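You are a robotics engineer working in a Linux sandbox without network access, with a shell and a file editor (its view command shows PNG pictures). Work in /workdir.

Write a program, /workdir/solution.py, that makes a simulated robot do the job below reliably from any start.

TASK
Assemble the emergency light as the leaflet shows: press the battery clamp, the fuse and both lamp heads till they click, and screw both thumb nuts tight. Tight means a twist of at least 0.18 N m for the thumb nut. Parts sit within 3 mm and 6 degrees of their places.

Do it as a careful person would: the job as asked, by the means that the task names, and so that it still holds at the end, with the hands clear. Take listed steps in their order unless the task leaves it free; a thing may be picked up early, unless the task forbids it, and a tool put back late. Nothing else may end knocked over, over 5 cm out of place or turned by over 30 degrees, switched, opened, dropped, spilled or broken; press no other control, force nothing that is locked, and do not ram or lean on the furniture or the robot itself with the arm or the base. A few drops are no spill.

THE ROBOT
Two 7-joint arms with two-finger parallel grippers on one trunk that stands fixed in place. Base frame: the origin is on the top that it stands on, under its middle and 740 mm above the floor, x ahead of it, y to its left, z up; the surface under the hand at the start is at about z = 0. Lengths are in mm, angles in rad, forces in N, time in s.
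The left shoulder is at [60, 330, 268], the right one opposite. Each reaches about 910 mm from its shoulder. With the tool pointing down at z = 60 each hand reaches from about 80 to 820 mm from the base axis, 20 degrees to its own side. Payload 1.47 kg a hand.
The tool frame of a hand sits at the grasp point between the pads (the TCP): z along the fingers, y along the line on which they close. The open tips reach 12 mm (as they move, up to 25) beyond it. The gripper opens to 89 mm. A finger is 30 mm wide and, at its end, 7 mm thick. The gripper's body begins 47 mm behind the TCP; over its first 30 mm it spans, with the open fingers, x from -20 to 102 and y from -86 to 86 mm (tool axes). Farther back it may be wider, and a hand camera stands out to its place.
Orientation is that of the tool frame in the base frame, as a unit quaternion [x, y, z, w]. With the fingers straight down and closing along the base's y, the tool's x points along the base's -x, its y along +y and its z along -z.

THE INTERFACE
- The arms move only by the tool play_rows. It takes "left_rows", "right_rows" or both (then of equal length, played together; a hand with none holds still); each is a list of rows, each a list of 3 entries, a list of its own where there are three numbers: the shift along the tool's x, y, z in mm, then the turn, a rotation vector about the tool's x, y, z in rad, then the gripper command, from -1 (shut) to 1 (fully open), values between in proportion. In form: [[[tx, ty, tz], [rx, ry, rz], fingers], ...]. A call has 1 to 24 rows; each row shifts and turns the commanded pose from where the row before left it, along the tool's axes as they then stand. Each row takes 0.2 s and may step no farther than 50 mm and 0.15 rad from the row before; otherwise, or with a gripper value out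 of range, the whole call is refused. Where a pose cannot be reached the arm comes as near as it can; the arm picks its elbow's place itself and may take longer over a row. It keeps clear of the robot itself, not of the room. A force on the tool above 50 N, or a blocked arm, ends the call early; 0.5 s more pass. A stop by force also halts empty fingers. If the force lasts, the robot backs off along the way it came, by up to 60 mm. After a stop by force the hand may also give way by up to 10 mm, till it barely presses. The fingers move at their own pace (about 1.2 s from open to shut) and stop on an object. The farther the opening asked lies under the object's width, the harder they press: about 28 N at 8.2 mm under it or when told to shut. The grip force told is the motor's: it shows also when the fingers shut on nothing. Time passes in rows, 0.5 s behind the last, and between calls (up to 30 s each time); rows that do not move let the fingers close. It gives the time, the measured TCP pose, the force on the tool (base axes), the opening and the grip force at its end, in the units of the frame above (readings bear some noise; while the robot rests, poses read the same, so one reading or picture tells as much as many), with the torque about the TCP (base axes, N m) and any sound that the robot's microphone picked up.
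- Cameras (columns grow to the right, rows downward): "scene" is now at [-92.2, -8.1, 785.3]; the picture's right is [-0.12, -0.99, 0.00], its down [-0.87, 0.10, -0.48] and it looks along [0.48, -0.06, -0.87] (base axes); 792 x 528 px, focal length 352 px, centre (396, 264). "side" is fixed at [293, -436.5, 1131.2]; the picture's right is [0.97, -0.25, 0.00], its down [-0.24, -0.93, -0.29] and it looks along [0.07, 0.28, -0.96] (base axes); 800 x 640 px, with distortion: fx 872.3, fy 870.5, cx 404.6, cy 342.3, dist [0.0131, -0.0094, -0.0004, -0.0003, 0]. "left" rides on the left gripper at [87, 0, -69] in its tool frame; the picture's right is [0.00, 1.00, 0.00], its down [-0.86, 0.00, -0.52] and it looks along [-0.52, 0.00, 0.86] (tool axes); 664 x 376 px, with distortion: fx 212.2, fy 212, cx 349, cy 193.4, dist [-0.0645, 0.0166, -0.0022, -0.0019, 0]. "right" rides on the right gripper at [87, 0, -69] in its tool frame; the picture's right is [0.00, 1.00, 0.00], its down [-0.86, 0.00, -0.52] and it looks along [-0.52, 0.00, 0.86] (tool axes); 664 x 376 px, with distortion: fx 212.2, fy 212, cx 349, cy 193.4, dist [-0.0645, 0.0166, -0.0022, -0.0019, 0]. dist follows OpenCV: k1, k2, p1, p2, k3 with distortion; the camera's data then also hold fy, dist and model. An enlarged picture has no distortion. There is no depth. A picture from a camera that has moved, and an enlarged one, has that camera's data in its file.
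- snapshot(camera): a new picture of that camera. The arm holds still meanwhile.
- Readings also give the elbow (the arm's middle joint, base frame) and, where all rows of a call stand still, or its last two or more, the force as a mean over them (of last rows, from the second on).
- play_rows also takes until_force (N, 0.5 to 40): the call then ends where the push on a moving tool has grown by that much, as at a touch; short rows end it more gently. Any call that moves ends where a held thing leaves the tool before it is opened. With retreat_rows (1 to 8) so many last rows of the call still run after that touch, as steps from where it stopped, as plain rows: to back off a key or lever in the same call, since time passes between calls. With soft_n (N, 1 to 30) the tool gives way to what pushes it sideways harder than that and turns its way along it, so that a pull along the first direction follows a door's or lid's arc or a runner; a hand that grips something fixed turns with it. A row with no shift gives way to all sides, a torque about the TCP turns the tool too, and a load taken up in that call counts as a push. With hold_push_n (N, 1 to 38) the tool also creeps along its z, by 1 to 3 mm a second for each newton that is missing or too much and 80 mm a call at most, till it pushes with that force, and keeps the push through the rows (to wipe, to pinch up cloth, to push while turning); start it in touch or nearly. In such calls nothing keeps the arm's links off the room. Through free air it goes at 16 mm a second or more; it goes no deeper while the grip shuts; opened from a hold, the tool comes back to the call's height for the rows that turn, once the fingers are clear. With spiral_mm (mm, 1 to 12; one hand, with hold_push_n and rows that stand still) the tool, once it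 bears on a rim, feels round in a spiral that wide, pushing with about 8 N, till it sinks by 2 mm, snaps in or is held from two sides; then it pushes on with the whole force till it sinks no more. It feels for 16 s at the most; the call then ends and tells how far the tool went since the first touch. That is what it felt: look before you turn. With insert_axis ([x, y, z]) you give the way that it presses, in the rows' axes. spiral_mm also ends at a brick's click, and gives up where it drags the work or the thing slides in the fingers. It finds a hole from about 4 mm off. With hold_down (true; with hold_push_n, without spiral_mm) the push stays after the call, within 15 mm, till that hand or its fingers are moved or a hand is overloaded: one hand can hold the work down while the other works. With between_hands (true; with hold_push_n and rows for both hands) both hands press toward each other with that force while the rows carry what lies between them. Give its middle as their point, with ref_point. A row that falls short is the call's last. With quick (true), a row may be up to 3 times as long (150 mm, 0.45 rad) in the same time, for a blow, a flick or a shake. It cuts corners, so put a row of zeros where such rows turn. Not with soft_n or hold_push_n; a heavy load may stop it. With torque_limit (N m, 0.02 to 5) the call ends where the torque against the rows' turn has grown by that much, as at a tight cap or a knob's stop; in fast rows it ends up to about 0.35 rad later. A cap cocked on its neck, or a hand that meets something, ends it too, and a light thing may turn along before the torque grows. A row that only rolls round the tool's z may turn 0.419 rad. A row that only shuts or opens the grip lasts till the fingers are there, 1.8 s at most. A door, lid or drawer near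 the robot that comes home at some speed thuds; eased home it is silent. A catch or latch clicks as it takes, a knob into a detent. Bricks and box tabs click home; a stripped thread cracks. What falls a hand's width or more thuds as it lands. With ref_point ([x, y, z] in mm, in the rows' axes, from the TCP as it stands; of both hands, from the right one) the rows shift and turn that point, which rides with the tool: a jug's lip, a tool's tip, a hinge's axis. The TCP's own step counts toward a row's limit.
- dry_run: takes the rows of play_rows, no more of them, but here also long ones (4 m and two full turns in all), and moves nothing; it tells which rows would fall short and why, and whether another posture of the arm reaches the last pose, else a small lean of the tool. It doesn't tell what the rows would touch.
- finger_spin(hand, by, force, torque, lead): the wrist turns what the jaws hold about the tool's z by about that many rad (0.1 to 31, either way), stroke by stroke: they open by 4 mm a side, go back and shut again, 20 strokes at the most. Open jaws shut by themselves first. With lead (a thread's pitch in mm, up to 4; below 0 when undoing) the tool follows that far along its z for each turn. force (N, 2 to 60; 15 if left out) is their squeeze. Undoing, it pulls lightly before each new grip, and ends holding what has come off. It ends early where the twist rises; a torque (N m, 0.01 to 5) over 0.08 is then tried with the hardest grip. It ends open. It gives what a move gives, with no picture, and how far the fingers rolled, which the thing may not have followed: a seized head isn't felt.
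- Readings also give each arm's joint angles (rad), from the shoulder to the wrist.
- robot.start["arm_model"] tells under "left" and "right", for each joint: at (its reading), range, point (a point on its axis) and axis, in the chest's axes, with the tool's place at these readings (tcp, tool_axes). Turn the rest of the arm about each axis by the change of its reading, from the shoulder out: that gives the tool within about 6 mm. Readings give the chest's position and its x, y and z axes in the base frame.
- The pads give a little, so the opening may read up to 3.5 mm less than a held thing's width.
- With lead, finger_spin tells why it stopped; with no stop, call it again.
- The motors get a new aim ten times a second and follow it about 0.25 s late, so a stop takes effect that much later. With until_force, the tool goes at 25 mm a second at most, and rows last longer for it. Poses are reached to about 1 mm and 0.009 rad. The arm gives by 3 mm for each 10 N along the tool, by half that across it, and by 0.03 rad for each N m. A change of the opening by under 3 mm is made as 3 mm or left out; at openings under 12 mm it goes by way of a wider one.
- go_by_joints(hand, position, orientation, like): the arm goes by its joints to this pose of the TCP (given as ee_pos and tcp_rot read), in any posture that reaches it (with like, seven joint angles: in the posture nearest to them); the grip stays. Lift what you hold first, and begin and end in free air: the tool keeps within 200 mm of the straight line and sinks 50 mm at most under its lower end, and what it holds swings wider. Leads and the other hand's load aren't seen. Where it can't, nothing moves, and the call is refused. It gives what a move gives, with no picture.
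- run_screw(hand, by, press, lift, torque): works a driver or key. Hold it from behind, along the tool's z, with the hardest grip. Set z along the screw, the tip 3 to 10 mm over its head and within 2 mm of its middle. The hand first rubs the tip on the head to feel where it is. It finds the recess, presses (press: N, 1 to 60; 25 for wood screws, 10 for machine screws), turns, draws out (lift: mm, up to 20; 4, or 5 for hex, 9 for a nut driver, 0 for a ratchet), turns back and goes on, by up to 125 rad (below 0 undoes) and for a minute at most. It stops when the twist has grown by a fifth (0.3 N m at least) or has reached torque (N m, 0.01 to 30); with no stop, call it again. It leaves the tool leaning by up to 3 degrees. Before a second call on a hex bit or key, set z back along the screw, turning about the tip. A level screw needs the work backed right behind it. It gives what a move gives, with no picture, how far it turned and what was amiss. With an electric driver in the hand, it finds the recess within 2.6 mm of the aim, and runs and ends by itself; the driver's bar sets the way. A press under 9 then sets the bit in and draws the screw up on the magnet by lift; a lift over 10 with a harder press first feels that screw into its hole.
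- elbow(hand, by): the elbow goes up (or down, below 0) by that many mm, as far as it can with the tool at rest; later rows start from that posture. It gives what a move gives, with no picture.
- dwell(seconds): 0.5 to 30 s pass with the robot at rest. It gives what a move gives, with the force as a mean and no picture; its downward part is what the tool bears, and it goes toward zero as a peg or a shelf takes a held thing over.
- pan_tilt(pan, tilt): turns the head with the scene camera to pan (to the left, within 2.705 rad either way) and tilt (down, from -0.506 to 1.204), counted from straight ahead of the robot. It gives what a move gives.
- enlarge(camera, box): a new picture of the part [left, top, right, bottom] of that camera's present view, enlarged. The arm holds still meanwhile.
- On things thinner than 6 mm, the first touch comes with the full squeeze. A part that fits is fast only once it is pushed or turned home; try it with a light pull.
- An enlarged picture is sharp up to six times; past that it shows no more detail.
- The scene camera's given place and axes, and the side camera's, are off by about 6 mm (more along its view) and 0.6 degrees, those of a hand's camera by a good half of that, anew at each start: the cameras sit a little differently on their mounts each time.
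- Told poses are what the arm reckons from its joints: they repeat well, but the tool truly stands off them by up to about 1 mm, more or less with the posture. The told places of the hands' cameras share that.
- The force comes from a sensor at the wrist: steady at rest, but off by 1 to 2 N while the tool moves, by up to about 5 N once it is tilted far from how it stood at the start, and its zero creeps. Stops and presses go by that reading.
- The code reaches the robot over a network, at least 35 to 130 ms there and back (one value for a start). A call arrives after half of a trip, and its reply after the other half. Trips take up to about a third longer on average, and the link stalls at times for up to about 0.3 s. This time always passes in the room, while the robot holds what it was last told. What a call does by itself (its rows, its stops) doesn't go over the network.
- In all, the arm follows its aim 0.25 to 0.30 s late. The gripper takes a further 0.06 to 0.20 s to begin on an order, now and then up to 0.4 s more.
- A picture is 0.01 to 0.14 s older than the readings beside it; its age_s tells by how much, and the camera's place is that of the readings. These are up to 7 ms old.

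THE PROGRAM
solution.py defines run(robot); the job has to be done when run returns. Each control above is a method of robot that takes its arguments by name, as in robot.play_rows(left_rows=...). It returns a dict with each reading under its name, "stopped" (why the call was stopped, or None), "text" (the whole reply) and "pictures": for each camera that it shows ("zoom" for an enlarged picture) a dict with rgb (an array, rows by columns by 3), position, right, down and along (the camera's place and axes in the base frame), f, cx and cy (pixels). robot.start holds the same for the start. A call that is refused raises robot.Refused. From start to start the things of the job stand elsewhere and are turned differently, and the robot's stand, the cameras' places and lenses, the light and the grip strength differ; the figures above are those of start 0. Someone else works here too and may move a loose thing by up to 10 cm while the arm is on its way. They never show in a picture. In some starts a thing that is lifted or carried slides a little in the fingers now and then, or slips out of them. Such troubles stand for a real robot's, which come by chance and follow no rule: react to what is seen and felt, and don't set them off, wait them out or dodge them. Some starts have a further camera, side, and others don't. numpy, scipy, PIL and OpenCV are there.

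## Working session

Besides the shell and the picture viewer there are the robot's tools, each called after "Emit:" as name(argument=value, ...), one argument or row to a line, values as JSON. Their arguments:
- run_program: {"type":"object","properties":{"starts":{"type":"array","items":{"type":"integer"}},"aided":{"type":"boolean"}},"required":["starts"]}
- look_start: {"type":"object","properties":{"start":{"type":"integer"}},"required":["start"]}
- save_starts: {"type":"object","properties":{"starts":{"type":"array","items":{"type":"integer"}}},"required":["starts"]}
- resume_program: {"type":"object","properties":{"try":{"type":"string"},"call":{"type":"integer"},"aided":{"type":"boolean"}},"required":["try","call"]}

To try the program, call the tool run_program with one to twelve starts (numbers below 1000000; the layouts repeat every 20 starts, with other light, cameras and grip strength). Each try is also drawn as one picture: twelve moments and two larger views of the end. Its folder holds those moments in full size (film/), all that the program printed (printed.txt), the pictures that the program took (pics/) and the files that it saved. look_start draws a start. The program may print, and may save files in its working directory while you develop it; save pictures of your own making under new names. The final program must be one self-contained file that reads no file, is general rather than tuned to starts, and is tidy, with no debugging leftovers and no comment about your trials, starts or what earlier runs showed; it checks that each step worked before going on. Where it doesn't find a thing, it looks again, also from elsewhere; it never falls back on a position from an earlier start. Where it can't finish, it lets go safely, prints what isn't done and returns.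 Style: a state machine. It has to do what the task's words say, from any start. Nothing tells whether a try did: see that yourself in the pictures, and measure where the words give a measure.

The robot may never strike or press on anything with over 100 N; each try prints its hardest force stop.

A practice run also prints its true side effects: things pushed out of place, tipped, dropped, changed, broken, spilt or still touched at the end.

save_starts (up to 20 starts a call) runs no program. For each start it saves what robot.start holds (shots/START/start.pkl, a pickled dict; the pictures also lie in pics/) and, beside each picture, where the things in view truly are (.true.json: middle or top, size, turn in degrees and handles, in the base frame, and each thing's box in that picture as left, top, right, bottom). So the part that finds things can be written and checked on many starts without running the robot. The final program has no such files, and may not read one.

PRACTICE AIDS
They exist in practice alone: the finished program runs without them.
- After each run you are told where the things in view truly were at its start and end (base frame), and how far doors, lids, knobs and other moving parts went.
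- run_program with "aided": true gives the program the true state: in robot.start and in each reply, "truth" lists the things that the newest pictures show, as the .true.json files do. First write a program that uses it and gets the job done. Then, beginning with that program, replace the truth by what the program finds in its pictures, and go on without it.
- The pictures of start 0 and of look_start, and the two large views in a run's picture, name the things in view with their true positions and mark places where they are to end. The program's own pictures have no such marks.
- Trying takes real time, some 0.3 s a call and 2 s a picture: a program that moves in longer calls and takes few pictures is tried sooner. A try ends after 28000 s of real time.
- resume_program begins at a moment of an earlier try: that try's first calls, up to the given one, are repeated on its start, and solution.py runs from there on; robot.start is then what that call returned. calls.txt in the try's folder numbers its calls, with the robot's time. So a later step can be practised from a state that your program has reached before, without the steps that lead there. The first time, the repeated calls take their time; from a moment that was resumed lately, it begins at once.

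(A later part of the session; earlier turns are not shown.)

```bash
cd /workdir && cat src/p00_head.py src/p10_geom.py src/p15_parts.py; cat build.sh
```

```text
import functools
import itertools
import math
import re
from types import SimpleNamespace

import cv2
import numpy as np
from scipy.optimize import least_squares
from scipy.spatial.transform import Rotation


# ---------------------------------------------------------------- geometry

SKY = np.array([0.0, 0.0, 5000.0])


def pose(p=(0, 0, 0), R=None):
    T = np.eye(4)
    T[:3, 3] = p
    if R is not None:
        T[:3, :3] = R
    return T


def rot(v):
    return cv2.Rodrigues(np.asarray(v, float))[0]


def rotvec(R):
    return Rotation.from_matrix(R[:3, :3]).as_rotvec()


def flat(x, y, z, yaw=0.0):
    """Pose of something upright."""
    return pose((x, y, z), rot((0, 0, yaw)))


def twist(v):
    """Pose from a shift (first three numbers) and a rotation vector."""
    return pose(v[:3], rot(v[3:6]))


def inv(T):
    return pose(-T[:3, :3].T @ T[:3, 3], T[:3, :3].T)


def apply(T, P):
    return np.asarray(P, float) @ T[:3, :3].T + T[:3, 3]


def yaw_of(T):
    return math.atan2(T[1, 0], T[0, 0])


def tilt_of(T):
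    return math.acos(min(1.0, max(-1.0, T[2, 2])))


def wrap(a, period=2 * math.pi):
    return (a + period / 2) % period - period / 2


def raised(T, height):
    return pose(T[:3, 3] + (0, 0, height), T[:3, :3])


def corners(T, sx, sy, z0, z1):
    return apply(T, lattice((-sx / 2, sx / 2), (-sy / 2, sy / 2), (z0, z1)))


def lattice(xs, ys, zs):
    return np.array(list(itertools.product(xs, ys, zs)), float)


def unit(v):
    return v / np.maximum(np.linalg.norm(v, axis=-1, keepdims=True), 1e-9)


class Shape:
    """Edge samples of a rigid thing, and the solids that can hide edges."""

    def __init__(self, spacing=2.0):
        self.spacing = spacing
        self.rows, self.boxes, self.drums = [], [], []

    def _add(self, points, tangents, radius=0.0, side=0.0, n1=(0, 0, 0), n2=(0, 0, 0), weight=1.0):
        row = np.zeros((len(points), 15))
        row[:, :3], row[:, 3:6] = points, tangents
        row[:, 6], row[:, 7], row[:, 8:11], row[:, 11:14], row[:, 14] = radius, side, n1, n2, weight
        self.rows.append(row)

    def _steps(self, length, least=3):
        n = max(least, int(round(length / self.spacing)))
        return (np.arange(n) + 0.5) / n

    def line(self, a, b, **kw):
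        a, b = np.array(a, float), np.array(b, float)
        t = self._steps(np.linalg.norm(b - a))[:, None]
        self._add(a + (b - a) * t, unit(b - a), **kw)

    def rect(self, x, y, z, sx, sy, **kw):
        c = [(x - sx / 2, y - sy / 2, z), (x + sx / 2, y - sy / 2, z),
             (x + sx / 2, y + sy / 2, z), (x - sx / 2, y + sy / 2, z)]
        for i in range(4):
            self.line(c[i], c[(i + 1) % 4], **kw)

    def ring(self, x, y, z, r, **kw):
        a = 2 * math.pi * self._steps(2 * math.pi * r, 12)
        zero = np.zeros_like(a)
        self._add(np.stack([x + r * np.cos(a), y + r * np.sin(a), z + zero], 1),
                  np.stack([-np.sin(a), np.cos(a), zero], 1), **kw)

    def solid(self, x, y, z0, z1, sx, sy):
        self.boxes.append(((x - sx / 2, y - sy / 2, z0), (x + sx / 2, y + sy / 2, z1)))

    def box(self, x, y, z0, z1, sx, sy, fillet=0.0, foot=True, weight=1.0):
        self.solid(x, y, z0, z1, sx, sy)
        middle = np.array([x, y, (z0 + z1) / 2])
        half = np.array([sx, sy, z1 - z0]) / 2 - fillet
        axes = np.eye(3)
        for k in range(3):
            i, j = (k + 1) % 3, (k + 2) % 3
            for si, sj in itertools.product((-1, 1), repeat=2):
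                n1, n2 = si * axes[i], sj * axes[j]
                if foot or n1[2] + n2[2] >= 0:
                    c = middle + n1 * half[i] + n2 * half[j]
                    self.line(c - axes[k] * half[k], c + axes[k] * half[k],
                              radius=fillet, n1=n1, n2=n2, weight=weight)

    def drum(self, x, y, z0, z1, r0, r1=None, outline=True, weight=1.0):
        """A cylinder or cone along z, with its two outline edges."""
        r1 = r0 if r1 is None else r1
        self.drums.append((x, y, z0, z1, min(r0, r1)))
        if outline:
            t = self._steps(z1 - z0)
            centres = np.stack([x + 0 * t, y + 0 * t, z0 + (z1 - z0) * t], 1)
            for side in (-1, 1):
                self._add(centres, (0, 0, 1), radius=r0 + (r1 - r0) * t, side=side,
                          n1=((r1 - r0) / (z1 - z0), 0, 0), weight=weight)

    def include(self, other, shift=(0, 0, 0), weight=1.0):
        """Take in another shape, shifted."""
        for row in other.rows:
            row = row.copy()
            row[:, :3] += shift
            row[:, 14] *= weight
            self.rows.append(row)
        self.boxes += [(np.add(lo, shift), np.add(hi, shift)) for lo, hi in other.boxes]
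        self.drums += [(x + shift[0], y + shift[1], z0 + shift[2], z1 + shift[2], r)
                       for x, y, z0, z1, r in other.drums]
        return self

    def table(self):
        return np.concatenate(self.rows)

    def points(self):
        """Points all over the thing."""
        return np.concatenate([self.edges(np.roll(SKY, k))[0] for k in (1, 2)])

    def edges(self, eye):
        """Points, tangents and weights of the edges as seen from eye (in the thing's frame)."""
        e = self.table
        P, T, r, side, weight = e[:, :3].copy(), e[:, 3:6].copy(), e[:, 6], e[:, 7], e[:, 14].copy()
        to_eye = eye - P
        along = np.sum(to_eye * T, 1)
        across = to_eye - along[:, None] * T
        dist = np.maximum(np.linalg.norm(across, axis=1), 1e-6)
        toward = across / dist[:, None]
        sideways = np.cross(T, toward)
        k = np.flatnonzero(side != 0)
        if len(k):
            slope = e[k, 8]
            c = (r[k] + slope * along[k]) / dist[k]
            weight[k[np.abs(c) > 0.95]] = 0
            c = np.clip(c, -0.95, 0.95)
            m = toward[k] * c[:, None] + sideways[k] * (side[k] * np.sqrt(1 - c * c))[:, None]
            P[k] += m * r[k, None]
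            T[k] = unit(T[k] + m * slope[:, None])
        k = np.flatnonzero((side == 0) & np.any(e[:, 11:14] != 0, axis=1))
        if len(k):
            n1, n2 = e[k, 8:11], e[k, 11:14]
            f1, f2 = np.sum(n1 * toward[k], 1), np.sum(n2 * toward[k], 1)
            out = unit(n1 + n2)
            m = sideways[k] * np.sign(np.sum(sideways[k] * out, 1))[:, None]
            crease = (f1 > 0) & (f2 > 0)
            m[crease] = out[crease]
            P[k] += m * r[k, None]
            weight[k[crease]] *= np.where(np.minimum(f1, f2)[crease] > 0.15, 0.4, 0.0)
            weight[k[(f1 <= 0) & (f2 <= 0)]] = 0
        return P, T, weight

    def hides(self, P, eye, grow):
        """Which points lie behind a solid, the solids being grown by so many mm."""
        d = eye - P
        d = np.where(np.abs(d) < 1e-9, 1e-9, d)
        hidden = np.zeros(len(P), bool)
        for lo, hi in self.boxes:
            a, b = (np.array(lo) - grow - P) / d, (np.array(hi) + grow - P) / d
            enter, leave = np.minimum(a, b).max(1), np.maximum(a, b).min(1)
            hidden |= np.maximum(enter, 0) < np.minimum(leave, 1)
        for x, y, z0, z1, r in self.drums:
            o = P[:, :2] - (x, y)
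            A, B = np.sum(d[:, :2] ** 2, 1), np.sum(o * d[:, :2], 1)
            disc = B * B - A * (np.sum(o * o, 1) - (r + grow) ** 2)
            root = np.sqrt(np.maximum(disc, 0))
            a, b = (z0 - grow - P[:, 2]) / d[:, 2], (z1 + grow - P[:, 2]) / d[:, 2]
            enter = np.maximum((-B - root) / A, np.minimum(a, b))
            leave = np.minimum((-B + root) / A, np.maximum(a, b))
            hidden |= (disc > 0) & (np.maximum(enter, 0) < np.minimum(leave, 1))
        return hidden


# ---------------------------------------------------------------- the kit
# Each thing's frame has its origin in the middle of its foot, x along the housing, z up.

WALL_TOP, STUD_X, STUD_TOP, SOCKET_X, SOCKET_TOP = 30.0, 82.0, 74.0, 128.0, 40.0
TRAY_FLOOR = 4.0


def housing_shape():
    s = Shape(3.0)
    s.rect(0, 0, WALL_TOP, 310, 90.15)
    s.rect(0, 0, WALL_TOP, 304, 84.2)
    s.solid(0, 0, 0, 5, 310, 90)
    for k in (-1, 1):
        s.solid(0, k * 43.5, 0, WALL_TOP, 310, 3)
        s.solid(k * 153.5, 0, 0, WALL_TOP, 3, 90)
        s.drum(k * SOCKET_X, 0, 6, SOCKET_TOP - 1, 9.85)
        s.ring(k * SOCKET_X, 0, 6, 9.85, weight=0.5)
        s.ring(k * SOCKET_X, 0, SOCKET_TOP, 7.35, weight=0.5)
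        s.drum(k * STUD_X, 0, 6, 60, 2.9, outline=False)
        s.drum(k * STUD_X, 0, 60, STUD_TOP - 1, 2.9, weight=0.5)
        s.ring(k * STUD_X, 0, STUD_TOP, 2.0, weight=0.5)
        s.solid(-40, k * 15.4, 0, 22, 65.8, 3)
        s.solid(-40 + k * 31.4, 0, 0, 22, 3, 33.8)
        s.ring(41 + k * 21, -19, 12, 4.8)
    s.rect(-40, 0, 22, 65.8, 33.8)
    s.rect(-40, 0, 22, 60.1, 28.1)
    s.rect(-40, 0, 6.1, 65.8, 33.8, weight=0.5)
    s.drum(0, 0, 6, 30, 7.93)
    s.ring(0, 0, 30, 7.93)
    s.ring(0, 0, 30, 5.5)
    s.rect(41, 19, 11.9, 47.8, 6)
    return s


def battery_shape():
    s = Shape(1.5)
    s.box(0, 0, 0, 43.8, 55.75, 23.65, 0.9, weight=0.7)
    for k in (-1, 1):
        s.rect(k * 20, 0, 44.7, 8.2, 6.2, weight=2.5)
    return s


def clamp_shape():
    s = Shape(1.5)
    s.box(0, 0, 28.4, 31.4, 16, 33, 0.6, foot=False)
    for k in (-1, 1):
        s.box(0, k * 14.55, 0, 28.4, 16, 3.9, 0.6)
    return s


def board_shape(whole):
    s = Shape(1.5)
    s.box(0, 0, 0, 2, 55.9, 49.85, foot=whole)
    s.box(0, 12, 2, 27.9, 25.8, 17.9, 0.5, foot=False)
    s.box(0, 12, 6.7, 23.2, 13.4, 21, 1.0, weight=0.3)
    s.box(0, -16, 2, 12.1, 22.6, 10)
    s.rect(0, -16, 12.1, 18.6, 6.1)
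    for k in (-1, 1):
        s.ring(k * 21, -19, 2, 2.5)
    return s


def fuse_shape(whole):
    s = Shape(0.6)
    s.box(0, 0, 7, 20.5, 18.9, 5.1, 0.35)
    if whole:
        for k in (-1, 1):
            s.box(k * 4.6, 0, 0, 7, 4.8, 0.8, weight=0.5)
    return s


def plunger_shape(whole):
    s = Shape(1.0)
    s.drum(0, 0, 14, 45, 5.95)
    s.drum(0, 0, 45, 48, 5.95, 4.2)
    s.ring(0, 0, 48, 4.2, weight=0.6)
    if whole:
        s.ring(0, 0, 14, 5.95)
        s.drum(0, 0, 1, 14, 4.0)
        s.drum(0, 0, 0, 1, 3.2, outline=False)
        s.ring(0, 0, 0, 3.2)
    return s


def cover_shape():
    s = Shape(3.0)
    s.box(0, 0, 0, 9, 317.2, 97.3, foot=False)
    s.box(0, 0, 9, 35, 190, 55.9)
    s.ring(0, 0, 35, 7.05)
    for k in (-1, 1):
        s.ring(k * STUD_X, 0, 35, 3.5)
        s.ring(k * SOCKET_X, 0, 9, 11.05)
    return s


def nut_shape():
    s = Shape(1.0)
    s.ring(0, 0, 14.1, 3.15)
    s.ring(0, 0, 14.1, 11.75, weight=0.5)
    s.drum(0, 0, 4, 13, 12.6, weight=0.5)
    s.ring(0, 0, 4, 12.5, weight=0.4)
    s.drum(0, 0, 0, 4, 6.9)
    s.ring(0, 0, 0, 6.9)
    s.ring(0, 0, 0, 3.15)
    return s


def lamp_shape(whole):
    s = Shape(1.5)
    s.ring(0, 0, 56.1, 26.05)
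    s.ring(0, 0, 57.05, 22.45)
    s.ring(0, 0, 58.3, 6.77)
    s.drum(0, 0, 43, 56.1, 26.05)
    s.drum(0, 0, 33, 43, 21, 26, outline=whole)
    s.drum(0, 0, 15, 26, 10, outline=whole)
    if whole:
        s.drum(0, 0, 26, 33, 10, 21)
        s.ring(0, 0, 15, 10)
        s.drum(0, 0, 1, 15, 5.8)
        s.drum(0, 0, 0, 1, 5.0, outline=False)
        s.ring(0, 0, 0, 5.0, weight=2.0)
    return s


def faces(axis, middle, width, size):
    """A pair of faces that the fingers can close on: across which axis, where, how far apart, how large."""
    turn = {"x": (0, 0, math.pi / 2), "y": (0, 0, 0), "z": (math.pi / 2, 0, 0)}[axis]
    spread = np.linspace(-0.5, 0.5, 9)
    return SimpleNamespace(T=pose(middle, rot(turn)), width=width, area=size[0] * size[1],
                           points=lattice(spread * size[0], (0,), spread * size[1]))


def kind(name, shape, box, turns, colour, core, depth=0.0, grips=(), whole=None, floor=TRAY_FLOOR):
    """A kind of thing. box: its size; turns: how often it looks alike in a full turn (0: round);
    core: points in it that have its colour; depth: how far below its top the finger tips go;
    grips: where it can be gripped, the usual faces first; whole: its shape with the end that is
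    hidden as it is laid out; floor: the height at which it is laid out."""
    return SimpleNamespace(name=name, shape=shape, whole=whole or shape, box=box, size=max(box[:2]), top=box[2],
                           middle=np.array([0, 0, box[2] / 2]), turns=turns, colour=colour, core=core,
                           depth=depth, grips=grips, floor=floor)


def lowest(thing, T):
    return float(apply(T, thing.whole.points)[:, 2].min())


def resting(thing, R, place):
    """The pose of a thing turned by R, with its middle over a place and its lowest point level with it."""
    x, y, _ = R @ thing.middle
    return pose(np.subtract(place, (x, y, lowest(thing, pose(R=R)))), R)


HOUSING = kind("housing", housing_shape(), (310, 90, WALL_TOP), 1, "grey",
               lattice((-105, -50, 40, 100), (-8, 8), (6,)), floor=0.0)
BATTERY = kind("battery", battery_shape(), (56, 24, 44), 2, "black", lattice((-10, 0, 10), (-7, 7), (10, 38)), 22,
               [faces("y", (0, 0, 22), 24, (36, 36)), faces("x", (0, 0, 22), 56, (22, 36))])
CLAMP = kind("battery clamp", clamp_shape(), (16, 33, 31.4), 2, "orange",
             np.r_[lattice((-4, 4), (-11, 0, 11), (30,)), lattice((0,), (-14.5, 14.5), (24,))], 19,
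             [faces("y", (0, 0, 21), 33, (16, 20)), faces("x", (0, 0, 25), 16, (32, 12))])
BOARD = kind("charger board", board_shape(False), (56, 50, 28), 1, "green",
             lattice((-25, -16, 16, 25), (-10, -5), (1,)), 15,
             [faces("y", (0, 12, 17), 20.5, (13, 16)), faces("x", (0, 12, 17), 26, (17, 20)),
              faces("x", (0, 5, 1), 56, (36, 2))], board_shape(True))
FUSE = kind("fuse", fuse_shape(False), (19, 5, 20.5), 2, "blue", lattice((-6, -2, 2, 6), (0,), (18,)), 11.5,
            [faces("y", (0, 0, 14), 5, (19, 13)), faces("x", (0, 0, 14), 19, (5, 13))], fuse_shape(True))
PLUNGER = kind("test plunger", plunger_shape(False), (12, 12, 48), 0, "red", lattice((-2, 2), (-2, 2), (32, 44)), 15,
               [faces("y", (0, 0, 34), 12, (4, 22))], plunger_shape(True), TRAY_FLOOR + 1)
COVER = kind("cover", cover_shape(), (317, 97, 35), 2, "white", lattice((-60, -30, 30, 60), (-8, 8), (33,)), 20,
             [faces("y", (0, 0, 24), 56, (30, 22))], floor=0.0)
NUT = kind("thumb nut", nut_shape(), (26, 26, 14), 0, "black", lattice((-6, 6), (-6, 6), (10,)), 11.5,
           [faces("y", (0, 0, 9), 25, (6, 10))])
LAMP = kind("lamp head", lamp_shape(False), (52, 52, 57), 0, "cream",
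            np.r_[lattice((-2, 2), (-2, 2), (56,)), lattice((-17, 17), (-17, 17), (54,))], 22,
            [faces("y", (0, 0, 49.5), 52, (8, 13)), faces("y", (0, 0, 20.5), 20, (4, 10))], lamp_shape(True))


#!/bin/bash
cd /workdir
if [ "$1" = final ]; then cat src/p*.py > solution.py; else cat src/p*.py dev/hooks.py "$@" > solution.py; fi
python3 -c "import ast;ast.parse(open('/workdir/solution.py').read())" && wc -l solution.py
```

```bash
cd /workdir && cat src/p20_view.py src/p30_hand.py; cat dev/hooks.py dev/dropexp.py dev/ed.py; cat dev/brief.sh
```

```text
# ---------------------------------------------------------------- pictures

def camera_axes(picture):
    return Rotation.from_matrix(np.array([picture["right"], picture["down"], picture["along"]], float).T).as_matrix()


class View:
    """One picture, the pose of its camera and the things known to stand in the way."""

    def __init__(self, picture, correction=None, blockers=()):
        self.rgb = np.asarray(picture["rgb"])
        self.h, self.w = self.rgb.shape[:2]
        self.told = pose(picture["position"], camera_axes(picture))
        self.T = self.told if correction is None else self.told @ correction
        self.f = np.array([picture["f"], picture.get("fy", picture["f"])], float)
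        self.c = np.array([picture["cx"], picture["cy"]], float) - 0.5
        self.dist = picture.get("dist")
        self.blockers = list(blockers)
        self._smooth, self._fields = {}, {}

    @property
    def eye(self):
        return self.T[:3, 3]

    def pixels(self, Q):
        """Pixels of points given in the camera's frame."""
        z = np.maximum(Q[..., 2], 1.0)
        x, y = Q[..., 0] / z, Q[..., 1] / z
        if self.dist is not None:
            k1, k2, p1, p2, k3 = self.dist
            r2 = np.minimum(x * x + y * y, 5.0)
            s = 1 + r2 * (k1 + r2 * (k2 + r2 * k3))
            x, y = (x * s + 2 * p1 * x * y + p2 * (r2 + 2 * x * x),
                    y * s + p1 * (r2 + 2 * y * y) + 2 * p2 * x * y)
        return np.stack([x, y], -1) * self.f + self.c

    def project(self, P):
        return self.pixels(apply(inv(self.T), P))

    def inside(self, uv, margin=2):
        return ((uv[..., 0] > margin) & (uv[..., 0] < self.w - 1 - margin)
                & (uv[..., 1] > margin) & (uv[..., 1] < self.h - 1 - margin))

    def scale(self, P):
        """Pixels per mm at a point."""
        return self.f[0] / max(20.0, float((np.asarray(P) - self.eye) @ self.T[:3, 2]))

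    def smooth(self, sigma):
        if sigma not in self._smooth:
            self._smooth[sigma] = cv2.GaussianBlur(self.rgb.astype(np.float32), (0, 0), sigma)
        return self._smooth[sigma]

    def field(self, sigma):
        if sigma not in self._fields:
            self._fields[sigma] = edge_field(self.smooth(sigma), sigma)
        return self._fields[sigma]

    def blocked(self, P, grow=1.0):
        hidden = np.zeros(len(P), bool)
        for shape, T in self.blockers:
            back = inv(T)
            hidden |= shape.hides(apply(back, P), apply(back, self.eye), grow)
        return hidden

    def edges(self, shape, T):
        """The edges of a shape at pose T that show: points (its frame), pixels, normals, weights."""
        eye = apply(inv(T), self.eye)
        P, tangent, weight = shape.edges(eye)
        world = apply(T, P)
        uv = self.project(world)
        step = self.project(apply(T, P + 0.2 * tangent)) - uv
        normal = unit(step)[:, ::-1] * (1, -1)
        keep = (weight > 0) & self.inside(uv, 4) & ((world - self.eye) @ self.T[:3, 2] > 15)
        keep &= np.linalg.norm(step, axis=1) > 0.05 * self.scale(T[:3, 3])
        k = np.flatnonzero(keep)
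        k = k[~shape.hides(P[k], eye, -0.35)]
        k = k[~self.blocked(world[k])]
        return SimpleNamespace(index=k, P=P[k], uv=uv[k], normal=normal[k], weight=weight[k])

    def find_edges(self, uv, normal, reach):
        """Offset along each normal to the likeliest edge within reach pixels, and its strength."""
        if len(uv) == 0:
            return np.zeros(0), np.zeros(0)
        step = max(0.5, reach / 12)
        n = int(math.ceil(reach / step)) + 2
        s = np.arange(-n, n + 1) * step
        image = self.smooth(1.0 if reach < 10 else 1.5)
        tangent = normal[:, ::-1] * (1, -1)
        profile = 0
        for t in (-3.0, -1.5, 0.0, 1.5, 3.0):
            at = ((uv + t * tangent)[:, None] + s[None, :, None] * normal[:, None]).astype(np.float32)
            profile = profile + cv2.remap(image, at[..., 0], at[..., 1], cv2.INTER_LINEAR,
                                          borderMode=cv2.BORDER_REPLICATE) / 5
        level = 40 + (profile[:, 2:] + profile[:, :-2]).mean(2) / 2
        g = np.linalg.norm(profile[:, 2:] - profile[:, :-2], axis=2) / (2 * step) * np.sqrt(120 / level)
        left, middle, right, s = g[:, :-2], g[:, 1:-1], g[:, 2:], s[2:-2]
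        merit = np.where((middle >= left) & (middle > right), np.sqrt(middle), 0) * np.exp(-(s / reach) ** 2)
        best, rows = merit.argmax(1), np.arange(len(uv))
        a, b, c = left[rows, best], middle[rows, best], right[rows, best]
        shift = np.clip((c - a) / np.maximum(2 * (2 * b - a - c), 1e-6), -0.5, 0.5)
        return s[best] + shift * step, np.where(merit[rows, best] > 0, b, 0.0)


def edge_field(image, sigma):
    """Direction of the colour edge at each pixel, as a doubled angle; length 1 at a clear edge."""
    gx = cv2.Sobel(image, cv2.CV_32F, 1, 0, scale=1 / 8)
    gy = cv2.Sobel(image, cv2.CV_32F, 0, 1, scale=1 / 8)
    xx, xy, yy = (gx * gx).sum(2), (gx * gy).sum(2), (gy * gy).sum(2)
    floor = ((5 + 0.06 * image.mean(2)) / (sigma + 0.7)) ** 2
    return np.dstack([xx - yy, 2 * xy]) / (xx + yy + floor)[..., None]


def doubled(normal):
    return np.stack([normal[..., 0] ** 2 - normal[..., 1] ** 2, 2 * normal[..., 0] * normal[..., 1]], -1)


def agreement(view, shape, T, moves, sigma, most=260):
    """How well the picture's edges agree with the shape at each pose T @ move (1 at best)."""
    e = view.edges(shape, T)
    if len(e.P) < 8:
        return np.zeros(len(moves))
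    k = np.unique(np.linspace(0, len(e.P) - 1, most).astype(int))
    P, want, weight = e.P[k], doubled(e.normal[k]), e.weight[k]
    field, scores = view.field(sigma), []
    for part in np.array_split(inv(view.T) @ T @ moves, 1 + len(moves) // 1500):
        Q = np.einsum("mij,nj->mni", part[:, :3, :3], P) + part[:, None, :3, 3]
        uv = view.pixels(Q).astype(np.float32)
        got = cv2.remap(field, uv[..., 0], uv[..., 1], cv2.INTER_LINEAR)
        scores.append(np.sum(got * want, -1) @ weight / weight.sum())
    return np.concatenate(scores)


def grid(spans, steps):
    """All small moves (shift, rotation vector) on a grid of the given half widths."""
    axes = [np.linspace(-s, s, 2 * int(math.ceil(s / d)) + 1) if s > 0 else np.zeros(1)
            for s, d in zip(spans, steps)]
    v = np.stack(np.meshgrid(*axes, indexing="ij"), -1).reshape(-1, 6)
    moves = np.tile(np.eye(4), (len(v), 1, 1))
    moves[:, :3, 3], moves[:, :3, :3] = v[:, :3], Rotation.from_rotvec(v[:, 3:]).as_matrix()
    return moves


# ---------------------------------------------------------------- arms

ROOM = (130, 680, -575, 640)    # the part of the table (x from, to, y from, to) that is clear of the walls
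OPEN_GAP = 88.9
DOWN = np.diag([-1.0, 1.0, -1.0])
STIFFNESS = 3.3     # N per mm along the tool
SIDE_GIVE = 0.15    # mm per N across it
LIGHT_PUSH = 9.0
DRIFT = 0.6         # mm that the tool moves outward for each mm that the arm gives upward


class Trouble(Exception):
    """A step did not go as it should."""


def tip_reach(gap):
    """How far the finger tips stand beyond the TCP at an opening (they swing on 55 mm links)."""
    return math.sqrt(55.0 ** 2 - (gap / 2 - 9.0) ** 2) - 30.0


def gripper_shape(gap):
    """What the gripper hides from its own camera."""
    s, tip = Shape(), tip_reach(gap)
    for k in (-1, 1):
        s.solid(0, k * (gap / 2 + 4.6), tip - 16, tip, 24, 7)
        s.solid(0, k * (gap / 2 + 7.1), tip - 45, tip - 12, 31, 12)
        s.solid(0, k * (gap / 2 + 31), -70, tip - 36, 40, 60)
    s.solid(0, 0, -120, -47, 80, 150)
    return s


@functools.lru_cache(None)
def gripper_hull(gap):
    """The room that the gripper, its camera and the wrist take up."""
    s, tip = Shape(5.0), tip_reach(gap)
    for k in (-1, 1):
        s.box(0, k * (gap / 2 + 3.5), tip - 14, tip, 30, 7)
        s.box(0, k * (gap / 2 + 6.5), tip - 45, tip - 14, 30, 13)
        s.box(0, k * (gap / 2 + 23), -47, tip - 38, 40, 36)
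    s.box(41, 0, -77, -47, 122, 140)
    s.box(0, 0, -260, -77, 84, 130)
    return s


def pointing_down(x, y, z, yaw, lean=0.0):
    """Tool pose with the fingers down. At yaw 0 the camera is on the robot's side; a lean lifts the camera."""
    return pose((x, y, z), rot((0, 0, yaw)) @ rot((0, lean, 0)) @ DOWN)


def heading(T):
    """The yaw of a tool pose."""
    return math.atan2(-T[0, 1], T[1, 1])


def lean_of(T):
    return math.atan2(T[2, 0], -T[2, 2])


def within_walls(tool):
    wrist = apply(tool, (0, 0, -315)) + lattice((-70, 70), (-70, 70), (0,))
    x, y, _ = np.r_[apply(tool, gripper_hull(OPEN_GAP).points), wrist].T
    return x.max() < ROOM[1] and ROOM[2] < y.min() and y.max() < ROOM[3]


class Kinematics:
    """Arm model, to choose postures that keep the elbow up and away from the walls beside the table."""

    def __init__(self, start, side):
        model = start["arm_model"][side]
        chest = np.array(start["chest position"], float)
        self.zero, self.range = np.array(model["at"]), np.array(model["range"])
        self.points, self.axes = np.array(model["point"]) + chest, unit(np.array(model["axis"]))
        self.tool = pose(np.array(model["tcp"]) + chest, np.array(model["tool_axes"]).T)
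        self.shoulder = self.points[0, :2]
        self.sense = float(np.sign(self.axes[0, 2]))

    def forward(self, q):
        T = np.eye(4)
        for point, axis, angle in zip(self.points, self.axes, q - self.zero):
            R = rot(axis * angle)
            T = T @ pose(point - R @ point, R)
        return T @ self.tool

    def reach(self, T):
        return float(np.linalg.norm(T[:2, 3] - self.shoulder))

    def solve(self, T, spare=0.0):
        """Joint angles for a pose with the arm in an upright plane, or None if it is out of reach.
        With spare=1 the joints keep some room for corrections."""
        if not within_walls(T):
            return None
        margin = 0.02 + spare * np.array([0.1, 0.1, 0.1, 0.07, 0.1, 0.1, 0.2])
        low, high = self.range[:, 0] + margin, self.range[:, 1] - margin
        low[2], high[2], low[3] = -0.1, 0.1, 0.58 + 0.2 * spare
        offset = T[:2, 3] - self.shoulder
        bearing = self.sense * math.atan2(offset[1], offset[0])

        def miss(q):
            got = self.forward(q)
            return np.r_[(got[:3, 3] - T[:3, 3]) / 100, rotvec(got[:3, :3] @ T[:3, :3].T), 0.01 * q[2]]

        guess = [bearing, -0.1, 0, 2.2, 0, 0.9, wrap(bearing - self.sense * (heading(T) + math.pi))]
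        q = least_squares(miss, np.clip(guess, low, high), bounds=(low, high), max_nfev=60).x
        return q if np.abs(miss(q)[:6]).max() < 0.005 else None


class Hand:
    """One arm with its gripper and camera. It keeps track of the commanded pose."""

    def __init__(self, robot, side, latest):
        self.robot, self.side, self.latest = robot, side, latest
        self.arm = Kinematics(robot.start, side)
        self.lens = View(robot.start["pictures"][side])
        self.mount = inv(self.pose) @ self.lens.told
        self.correction = None
        self.aim, self.fingers = self.pose, 1.0
        self.tare, self.clicks = np.zeros(3), 0

    def reading(self, name):
        return self.latest[self.side + "_" + name]

    @property
    def pose(self):
        return pose(self.reading("ee_pos"), Rotation.from_quat(self.reading("tcp_rot")).as_matrix())

    @property
    def gap(self):
        return float(self.reading("finger_gap"))

    @property
    def load(self):
        return np.array(self.reading("wrist_force"), float) - self.tare

    def call(self, control, **arguments):
        """Use a control of the robot and take in its reply. Gives the reason if it stopped early."""
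        reply = getattr(self.robot, control)(**arguments)
        self.latest.update(reply)
        self.clicks += bool(re.search(r"heard:.*(snap|click)", reply["text"]))
        return reply["stopped"]

    def play(self, poses, **options):
        """Go through poses, one a row. Gives the reason if the robot stopped early."""
        for first in range(0, len(poses), 24):
            rows, way = [], [self.aim] + poses[first:first + 24]
            for before, after in zip(way, way[1:]):
                step = inv(before) @ after
                rows.append([step[:3, 3].tolist(), rotvec(step).tolist(), self.fingers])
            stopped = self.call("play_rows", **{self.side + "_rows": rows}, **options)
            self.aim = way[-1]
            if stopped:
                self.aim = self.pose
                if "row's line" in stopped:
                    along = unit(way[-1][:3, 3] - way[0][:3, 3])
                    gone = (self.aim[:3, 3] - way[0][:3, 3]) @ along
                    nearest = min(way, key=lambda T: np.linalg.norm(T[:3, 3] - self.aim[:3, 3]))
                    self.aim = pose(way[0][:3, 3] + gone * along, nearest[:3, :3])
                return stopped
        return None

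    def line(self, T, pace, ease=True):
        """Poses along a straight way to T, at most `pace` mm apart, slow at both ends."""
        shift, turn = T[:3, 3] - self.aim[:3, 3], rotvec(T[:3, :3] @ self.aim[:3, :3].T)
        rows = max(np.linalg.norm(shift) / pace, np.linalg.norm(turn) / 0.13, 1e-3)
        steps = np.ones(int(math.ceil(rows)))
        if ease:
            steps = np.r_[0.4, steps[1:], 0.5, 0.2, 0.05] if rows > 1 else np.array([0.6, 0.3, 0.1])
        return [pose(self.aim[:3, 3] + s * shift, rot(s * turn) @ self.aim[:3, :3])
                for s in np.cumsum(steps) / steps.sum()]

    def move(self, T, pace=30.0, **options):
        stopped = self.play(self.line(T, pace), **options)
        if stopped:
            raise Trouble(stopped)

    def creep(self, T):
        """A slow move near things, which must not touch anything."""
        self.move(T, 5.0, until_force=5)

    def rise(self, height):
        """Go straight up to that height, slowly at first."""
        gain = height - self.aim[2, 3]
        if gain > 0.5:
            self.move(raised(self.aim, min(gain, 24)), 6.0)
        if gain > 24:
            self.move(raised(self.aim, gain - 24))

    def travel(self, T, q=None, splits=2):
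        """A long move through free air that ends in a tidy posture; in stages if it is refused as a whole."""
        q = self.arm.solve(T) if q is None else q
        if q is None:
            raise Trouble("the %s hand cannot reach %s" % (self.side, T[:3, 3].round()))
        try:
            stopped = self.call("go_by_joints", hand=self.side, position=T[:3, 3].tolist(), like=q.tolist(),
                                orientation=Rotation.from_matrix(T[:3, :3]).as_quat().tolist())
        except self.robot.Refused:
            if not splits:
                raise
            between = (np.array(self.reading("joint angles")) + q) / 2
            halfway = self.arm.forward(between)
            halfway[2, 3] = max(halfway[2, 3], T[2, 3] + 30, self.aim[2, 3] + 30)
            self.travel(halfway, between, splits - 1)
            return self.travel(T, q, splits - 1)
        self.aim = self.pose if stopped else T
        if stopped:
            raise Trouble(stopped)
        self.play([T])

    def set_gap(self, gap):
        self.fingers = float(np.clip(2 * gap / OPEN_GAP - 1, -1, 1))
        self.play([self.aim])

    def press(self, home, depth, force, near):
        """Go down in small steps toward the pose `home`, and up to `depth` mm past it, till the tool pushes
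        with `force` or a click is heard. More than `near` mm above home it pushes only lightly. The arm's
        bending is made up for and the tool yields to side forces, so that a part follows its lead-in.
        Ends without load and gives the height above home that it reached."""
        self.tare, clicks = self.tare + self.load, self.clicks
        outward = unit(home[:2, 3] - self.arm.shoulder)
        wanted, trim, z = home[:2, 3], self.aim[:2, 3] - home[:2, 3], self.aim[2, 3]
        for _ in range(70):
            at, load = self.pose[:3, 3], self.load
            height = at[2] - home[2, 3]
            most = force if height < near else min(force, LIGHT_PUSH)
            if height < -depth or load[2] > most - 1 or self.clicks > clicks:
                break
            side = SIDE_GIVE * load[:2] * (np.linalg.norm(load[:2]) > 1.0)
            trim = np.clip(trim + 0.5 * (wanted - at[:2] + side), -5, 5)
            wanted = wanted + 0.5 * side
            z -= np.clip((most - load[2]) / STIFFNESS, 0.8, 2.0 if load[2] > 5 else 1.5)
            bend = max(0.0, at[2] - z) if load[2] > 2.0 else 0.0
            if self.play([pose(np.r_[home[:2, 3] + trim - DRIFT * bend * outward, z], home[:3, :3])]):
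                break
        reached = self.pose[:3, 3]
        self.play(self.line(pose(reached, home[:3, :3]), 5.0, ease=False))
        return reached[2] - home[2, 3]

    def look(self, points, margin=0.0):
        """An enlarged picture that takes in these points and a margin (mm) around them."""
        self.lens.T = self.pose @ self.mount @ (np.eye(4) if self.correction is None else self.correction)
        points = np.atleast_2d(points)
        uv = self.lens.project(points)
        size = np.array([self.lens.w, self.lens.h], float)
        pad = margin * max(self.lens.scale(p) for p in points)
        low, high = np.clip(uv.min(0) - pad, 0, size), np.clip(uv.max(0) + pad, 0, size)
        half = size / 2 * np.clip(((high - low) / size).max(), 1 / 6, 0.999)
        middle = np.clip((low + high) / 2, half, size - half)
        self.call("enlarge", camera=self.side, box=np.r_[middle - half, middle + half].tolist())
        picture = self.latest["pictures"]["zoom"]
        tool = pose(self.pose[:3, 3], camera_axes(picture) @ self.mount[:3, :3].T)
        view = View(dict(picture, position=apply(tool, self.mount[:3, 3])), self.correction)
        view.tool = tool
        view.blockers.append((gripper_shape(self.gap), view.tool))
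        return view




# ======== development hooks (not part of the final program)
import pickle as _pickle, json as _json, time as _time, sys as _sys
from PIL import Image as _Image
np.set_printoptions(suppress=True, linewidth=200)
_LOUD=[True]; _BEST=[0]; _N=[0]; _CALLS=[0]; _JOB=[None]
_TRACE=open('trace.txt','w'); _print=print
def print(*a):
    _print(*a,file=_TRACE,flush=True)
    s=' '.join(map(str,a))
    if _LOUD[0] and (s.startswith(('Trouble','The emerg')) or 'SLID' in s or 'TRUE now' in s and _JOB[0].at_state in('pick','carry','insert') or 'REFUSED' in s): _print('#%d'%_CALLS[0],s[:150])
def fmt(T): return '%s r%s'%(T[:3,3].round(2).tolist(),rotvec(T).round(3).tolist())
def dump(tag,view,items=()):
    _N[0]+=1
    im=(255*(view.rgb/255.)**0.75).astype(np.uint8).copy()
    for sh,T in items:
        e=view.edges(sh,T); d,s=view.find_edges(e.uv,e.normal,4)
        for u,dd,ss in zip(e.uv,d,s):
            cv2.circle(im,(int(u[0]*16),int(u[1]*16)),14,(0,255,0) if (abs(dd)<1.6 and ss>2.5) else (255,0,255),-1,cv2.LINE_AA,4)
    name='d%03d_%s'%(_N[0],tag.replace(' ','-'))
    cv2.putText(im,name,(4,14),0,0.5,(255,255,0),1)
    _Image.fromarray(im).save(name+'.jpg',quality=85)
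    meta=dict(T=view.T,told=view.told,tool=getattr(view,'tool',None),items=[T for _,T in items],call=_CALLS[0],gap=_JOB[0].hand.gap)
    _pickle.dump(meta,open(name+'.pkl','wb'))
    return name[:4]
_TRUTH=[None]; _WHERE={}
def note_truth():
    j=_JOB[0]
    if j is None: return
    tr=_TRUTH[0]; tr=tr['things'] if isinstance(tr,dict) else tr
    if j.held is not None and j.todo:
        mine=j.plan.hand.pose@j.held; c=apply(mine,(0,0,j.thing.top/2))
        t=min(tr,key=lambda t:np.linalg.norm(np.array(t['centre'])-c)+(0 if j.thing.name.split()[-1] in t['name'] else 500))
        d=j.hand.pose[:3,:3].T@(np.array(t['centre'])-c)
        print('  TRUE held',t['name'],'off(tool)',d.round(1).tolist(),'tilt',t['tilt'],'SLID' if np.abs(d).max()>2.2 or t['tilt']>2 else '')
    for t in tr:
        old=_WHERE.setdefault(t['name'],[]); c=np.array(t['centre'])
        if not any(np.linalg.norm(c-o)<3 for o in old):
            if len(old)>=(2 if t['name'] in('thumb nut','lamp head') else 1) and not (j.held is not None and j.thing.name.split()[-1] in t['name']): print('  TRUE now',t['name'],t['centre'],'yaw',t['yaw'],'tilt',t['tilt'])
            old.append(c)
class Spy:
    def __init__(s,robot): s._r=robot; s.start=robot.start; s.Refused=robot.Refused; s.log=open('log.jsonl','w')
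    def __getattr__(s,name):
        f=getattr(s._r,name)
        def call(**kw):
            _CALLS[0]+=1
            try: r=f(**kw)
            except s._r.Refused as e:
                print('   #%d %s REFUSED %s'%(_CALLS[0],name,e)); raise
            extra=[l for l in r['text'].split('\n') if not l.startswith(('time_s','left_','right_','chest','head pan','right joints allow','left joints allow','stops so far'))]
            s.log.write(_json.dumps(dict(n=_CALLS[0],name=name,kw=kw,r={k:v for k,v in r.items() if k not in('pictures','text')},extra=extra),default=str)+'\n'); s.log.flush()
            if r.get('truth') and name in('enlarge','snapshot'): _TRUTH[0]=r['truth']; note_truth()
            if name in ('enlarge','snapshot','dry_run','pan_tilt'):
                if 'heard' in r['text']: print('   #%d'%_CALLS[0],name,extra)
                return r
            h=kw.get('hand') or ('left' if 'left_rows' in kw else 'right')
            opts={k:(round(v,2) if isinstance(v,float) else v) for k,v in kw.items() if k not in ('left_rows','right_rows','position','orientation','like','hand')}
            extra=' | '.join(extra).replace("the force on the tool changed by as much as was asked; the commanded pose now lies on the row's line, as far along as the tool got",'TOUCH')
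            who=_sys._getframe(3).f_code.co_name
            print('   #%d t%.0f %s %s/%s%s p%s F%s gap %s/%s %s'%(_CALLS[0],r['time_s'],h[0],name.replace('play_rows','rows'),who,opts or '',r[h+'_ee_pos'],r[h+'_wrist_force'],r[h+'_finger_gap'],r[h+'_gripper_force'],extra))
            return r
        return call
def _wrap_fn(name):
    f=globals()[name]
    def g(*a,**k):
        t=_time.process_time(); r=f(*a,**k); who=_sys._getframe(1).f_code.co_name
        if name=='spot':
            print('  spot',a[1].name,[(round(s,2),apply(T,a[1].middle).round().tolist(),round(tilt_of(T),1)) for s,T in r[:4]],dump('spot '+a[1].name,a[0],[(a[2],T) for s,T in r[:2]]),'%.1fs'%(_time.process_time()-t))
        elif name=='recognise':
            c=apply(r[1],a[1].middle); tr=_TRUTH[0] or []; tr=tr['things'] if isinstance(tr,dict) else tr
            near=[(x['centre'],x['tilt'],x['yaw']) for x in tr if a[1].name.split()[-1] in x['name'] and np.linalg.norm(c-x['centre'])<70]
            print('  recognise',a[1].name,len(a[0]),'sure %.2f'%r[0],c.round(1).tolist(),'up',r[1][2,:3].round(2).tolist(),'tilt %.0f'%math.degrees(tilt_of(r[1])),'true',near,dump('recog '+a[1].name,a[0][-1],[(a[1].whole,r[1])]),'%.1fs'%(_time.process_time()-t))
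            _pickle.dump(dict(name=a[1].name,true=near,housing=_JOB[0].housing,left=len(_JOB[0].todo),guess=[T for _,T in a[2][:1]],views=[dict(png=cv2.imencode('.png',v.rgb)[1],T=v.T,f=v.f,c=v.c,dist=v.dist,tool=v.tool,gap=_JOB[0].hand.gap) for v in a[0]]),open('recog%03d.pk'%_N[0],'wb'))
        elif who=='refined' or who=='<genexpr>' and _sys._getframe(2).f_code.co_name=='sight_held': pass
        elif name=='calibrate': print('  calibrate',fmt(r[0]),fmt(r[1]),round(r[2],3))
        elif who=='<genexpr>' and _sys._getframe(2).f_code.co_name=='check':
            if r.share>_BEST[0]: _BEST[:]=[r.share]; print('  fit/check d',fmt(inv(a[3])@r.T),'share %.2f n%d'%(r.share,r.count),dump('check '+_JOB[0].todo[0].thing.name,a[0][0],[(a[1],r.T)]))
        elif who!='<genexpr>' or _sys._getframe(2).f_code.co_name!='locate':
            v=a[0][-1] if name=='fit' else a[0]
            print('  %s/%s'%(name,who),'d',fmt(inv(a[3])@r.T@inv(a[2])@a[3]),'at',r.T[:3,3].round(1).tolist(),'share %.2f n%d'%(r.share,r.count),dump(who.strip('<>')+' '+_JOB[0].todo[0].thing.name,v,[(a[1],r.T)]),'%.1fs'%(_time.process_time()-t))
        return r
    globals()[name]=g
_fit=fit
for _n in ('spot','fit','locate','calibrate','recognise'): _wrap_fn(_n)
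def _wrap_state(name):
    f=getattr(Job,name)
    def g(self):
        self.at_state=name; _BEST[0]=0; print('==',name,self.todo[0].thing.name if self.todo else '','#%d'%_CALLS[0]); 
        _pickle.dump({k:v for k,v in vars(self).items() if isinstance(v,(np.ndarray,int,float,bool,type(None)))}|dict(left=len(self.todo),side=self.hand.side,state=name,hands={s:(h.correction,h.aim,h.fingers) for s,h in self.hands.items()}),open('state%04d.pkl'%_CALLS[0],'wb'))
        return f(self)
    g.__name__=name; setattr(Job,name,g)
for _n in STATES if 'STATES' in globals() else ('find_housing','calibrate_camera','find','pick','carry','insert','press_home','screw','check','back_off','finish','search','inspect','salvage','set_aside'): _wrap_state(_n)
_sight_held=Job.sight_held
def sight_held(self,view):
    old=self.held; _sight_held(self,view); T=view.tool@self.held; b=view.blockers.pop(1)
    r=_fit([view],self.thing.whole,T,T,(0,)*6,reaches=())
    print('  held moved',(T[:3,3]-(view.tool@old)[:3,3]).round(1).tolist(),'turn %.2f'%np.linalg.norm(rotvec(inv(old)@self.held)),'share %.2f'%r.share,dump('held '+self.thing.name,view,[(self.thing.whole,T)]))
    view.blockers.insert(1,b)
Job.sight_held=sight_held
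_adopt=Job.adopt
def adopt(self,p):
    a,b=p.part@p.grip,p.target@p.grip
    print('  plan',p.hand.side,'w',p.width,'pick lean %.2f head %.1f'%(lean_of(a),heading(a)),'put lean %.2f head %.1f'%(lean_of(b),heading(b)),'up',p.target[2,:3].round(2),'at',p.target[:3,3].round(),'seat' if p.seats else '','tips',apply(p.grip,(0,0,tip_reach(p.width))).round(1))
    return _adopt(self,p)
Job.adopt=adopt
def run(robot):
    job=Job(Spy(robot)); _JOB[0]=job
    job.run()
    if job.todo: _print('NOT DONE from',job.thing.name)

# ======== experiment: drop parts and let the program recover
import random as _random
_LOUD[0]=False
def run(robot):
    job=Job(Spy(robot)); _JOB[0]=job
    rng=_random.Random(int(abs(robot.start['left_ee_pos'][0]*10+robot.start['pictures']['scene']['position'][0]*100)))
    carry=job.carry; seen=set(); log=[]
    def drop():
        k=10-len(job.todo)
        if k in seen: return carry()
        seen.add(k)
        if rng.random()>DROP_SHARE[k]: return carry()
        th,hand=job.thing,job.hand; phase=rng.choice(['lift','travel','travel','tilted','tilted','seat'] if th is not COVER else ['lift','seat'])
        def letgo(): hand.fingers=2*max(12.5,job.plan.width+5)/OPEN_GAP-1
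        top=raised(hand.aim,CLEAR-(hand.aim@job.held)[2,3]); over=raised(job.goal,CLEAR-job.seat[2,3])
        if phase=='travel' and abs(wrap(heading(top)-heading(over)))>2: phase='tilted'
        if phase=='lift':
            hand.move(raised(hand.aim,rng.uniform(40,100))); letgo(); hand.play([hand.aim])
        elif phase=='travel':
            hand.move(top); way=hand.line(over,30.); n=rng.randrange(1,max(2,len(way)-5)); rows=[]; way=[hand.aim]+way
            for i,(a,b) in enumerate(zip(way,way[1:])):
                if i==n: letgo()
                s=inv(a)@b; rows.append([s[:3,3].tolist(),rotvec(s).tolist(),hand.fingers])
            rows=rows[:min(24,n+4)]; hand.call('play_rows',**{hand.side+'_rows':rows}); hand.aim=hand.pose
        elif phase=='tilted':
            hand.move(top); u=rng.random(); p=top[:3,3]*(1-u)+over[:3,3]*u; p[0]=min(p[0],430) if p[1]<-80 else p[0]
            for _ in range(30):
                T=pose(p,rot((0,0,rng.uniform(-3,3)))@rot((rng.uniform(0.4,0.9),0,0))@rot((0,0,rng.uniform(-3,3)))@DOWN)
                if hand.arm.solve(T,1) is not None and lean_of(T)>-0.3: break
            hand.travel(T); letgo(); hand.play([hand.aim])
        else:
            hand.move(top); hand.travel(over); hand.move(raised(over,-rng.uniform(0,1)**2*(CLEAR-job.seat[2,3]-job.step.way-12))); letgo(); hand.play([hand.aim])
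        log.append('%s:%s'%(th.name.split()[-1],phase)); print('DROP',th.name,phase,(hand.pose@job.held)[:3,3].round())
        raise Trouble('dropped')
    drop.__name__='carry'; job.carry=drop
    job.run()
    _print(' '.join(log), 'NOT DONE from '+job.thing.name if job.todo else 'DONE')
DROP_SHARE=[.7,.7,.7,.7,.7,.3,.5,.5,.5,.5]
def sub(f,a,b):
    f=f if '/' in f else [x for x in __import__('glob').glob('src/p*.py') if f in x][0]
    s=open(f).read(); assert s.count(a)==1,(f,a[:60],s.count(a)); open(f,'w').write(s.replace(a,b))
def between(f,a,b,new):
    f=f if '/' in f else [x for x in __import__('glob').glob('src/p*.py') if f in x][0]
    s=open(f).read(); i=s.index(a); j=s.index(b,i) if b else len(s); open(f,'w').write(s[:i]+new+s[j:])
#!/bin/bash
# brief.sh run... : troubles, clicks, truth notes
for r in "$@"; do echo "#### $r"; grep -E 'Trouble|SLID|heard|REFUSED|Not done|assembled|finger_spin|Traceback|Error|stopped' $r/trace.txt | grep -v TOUCH | cut -c1-${W:-210}; done
```

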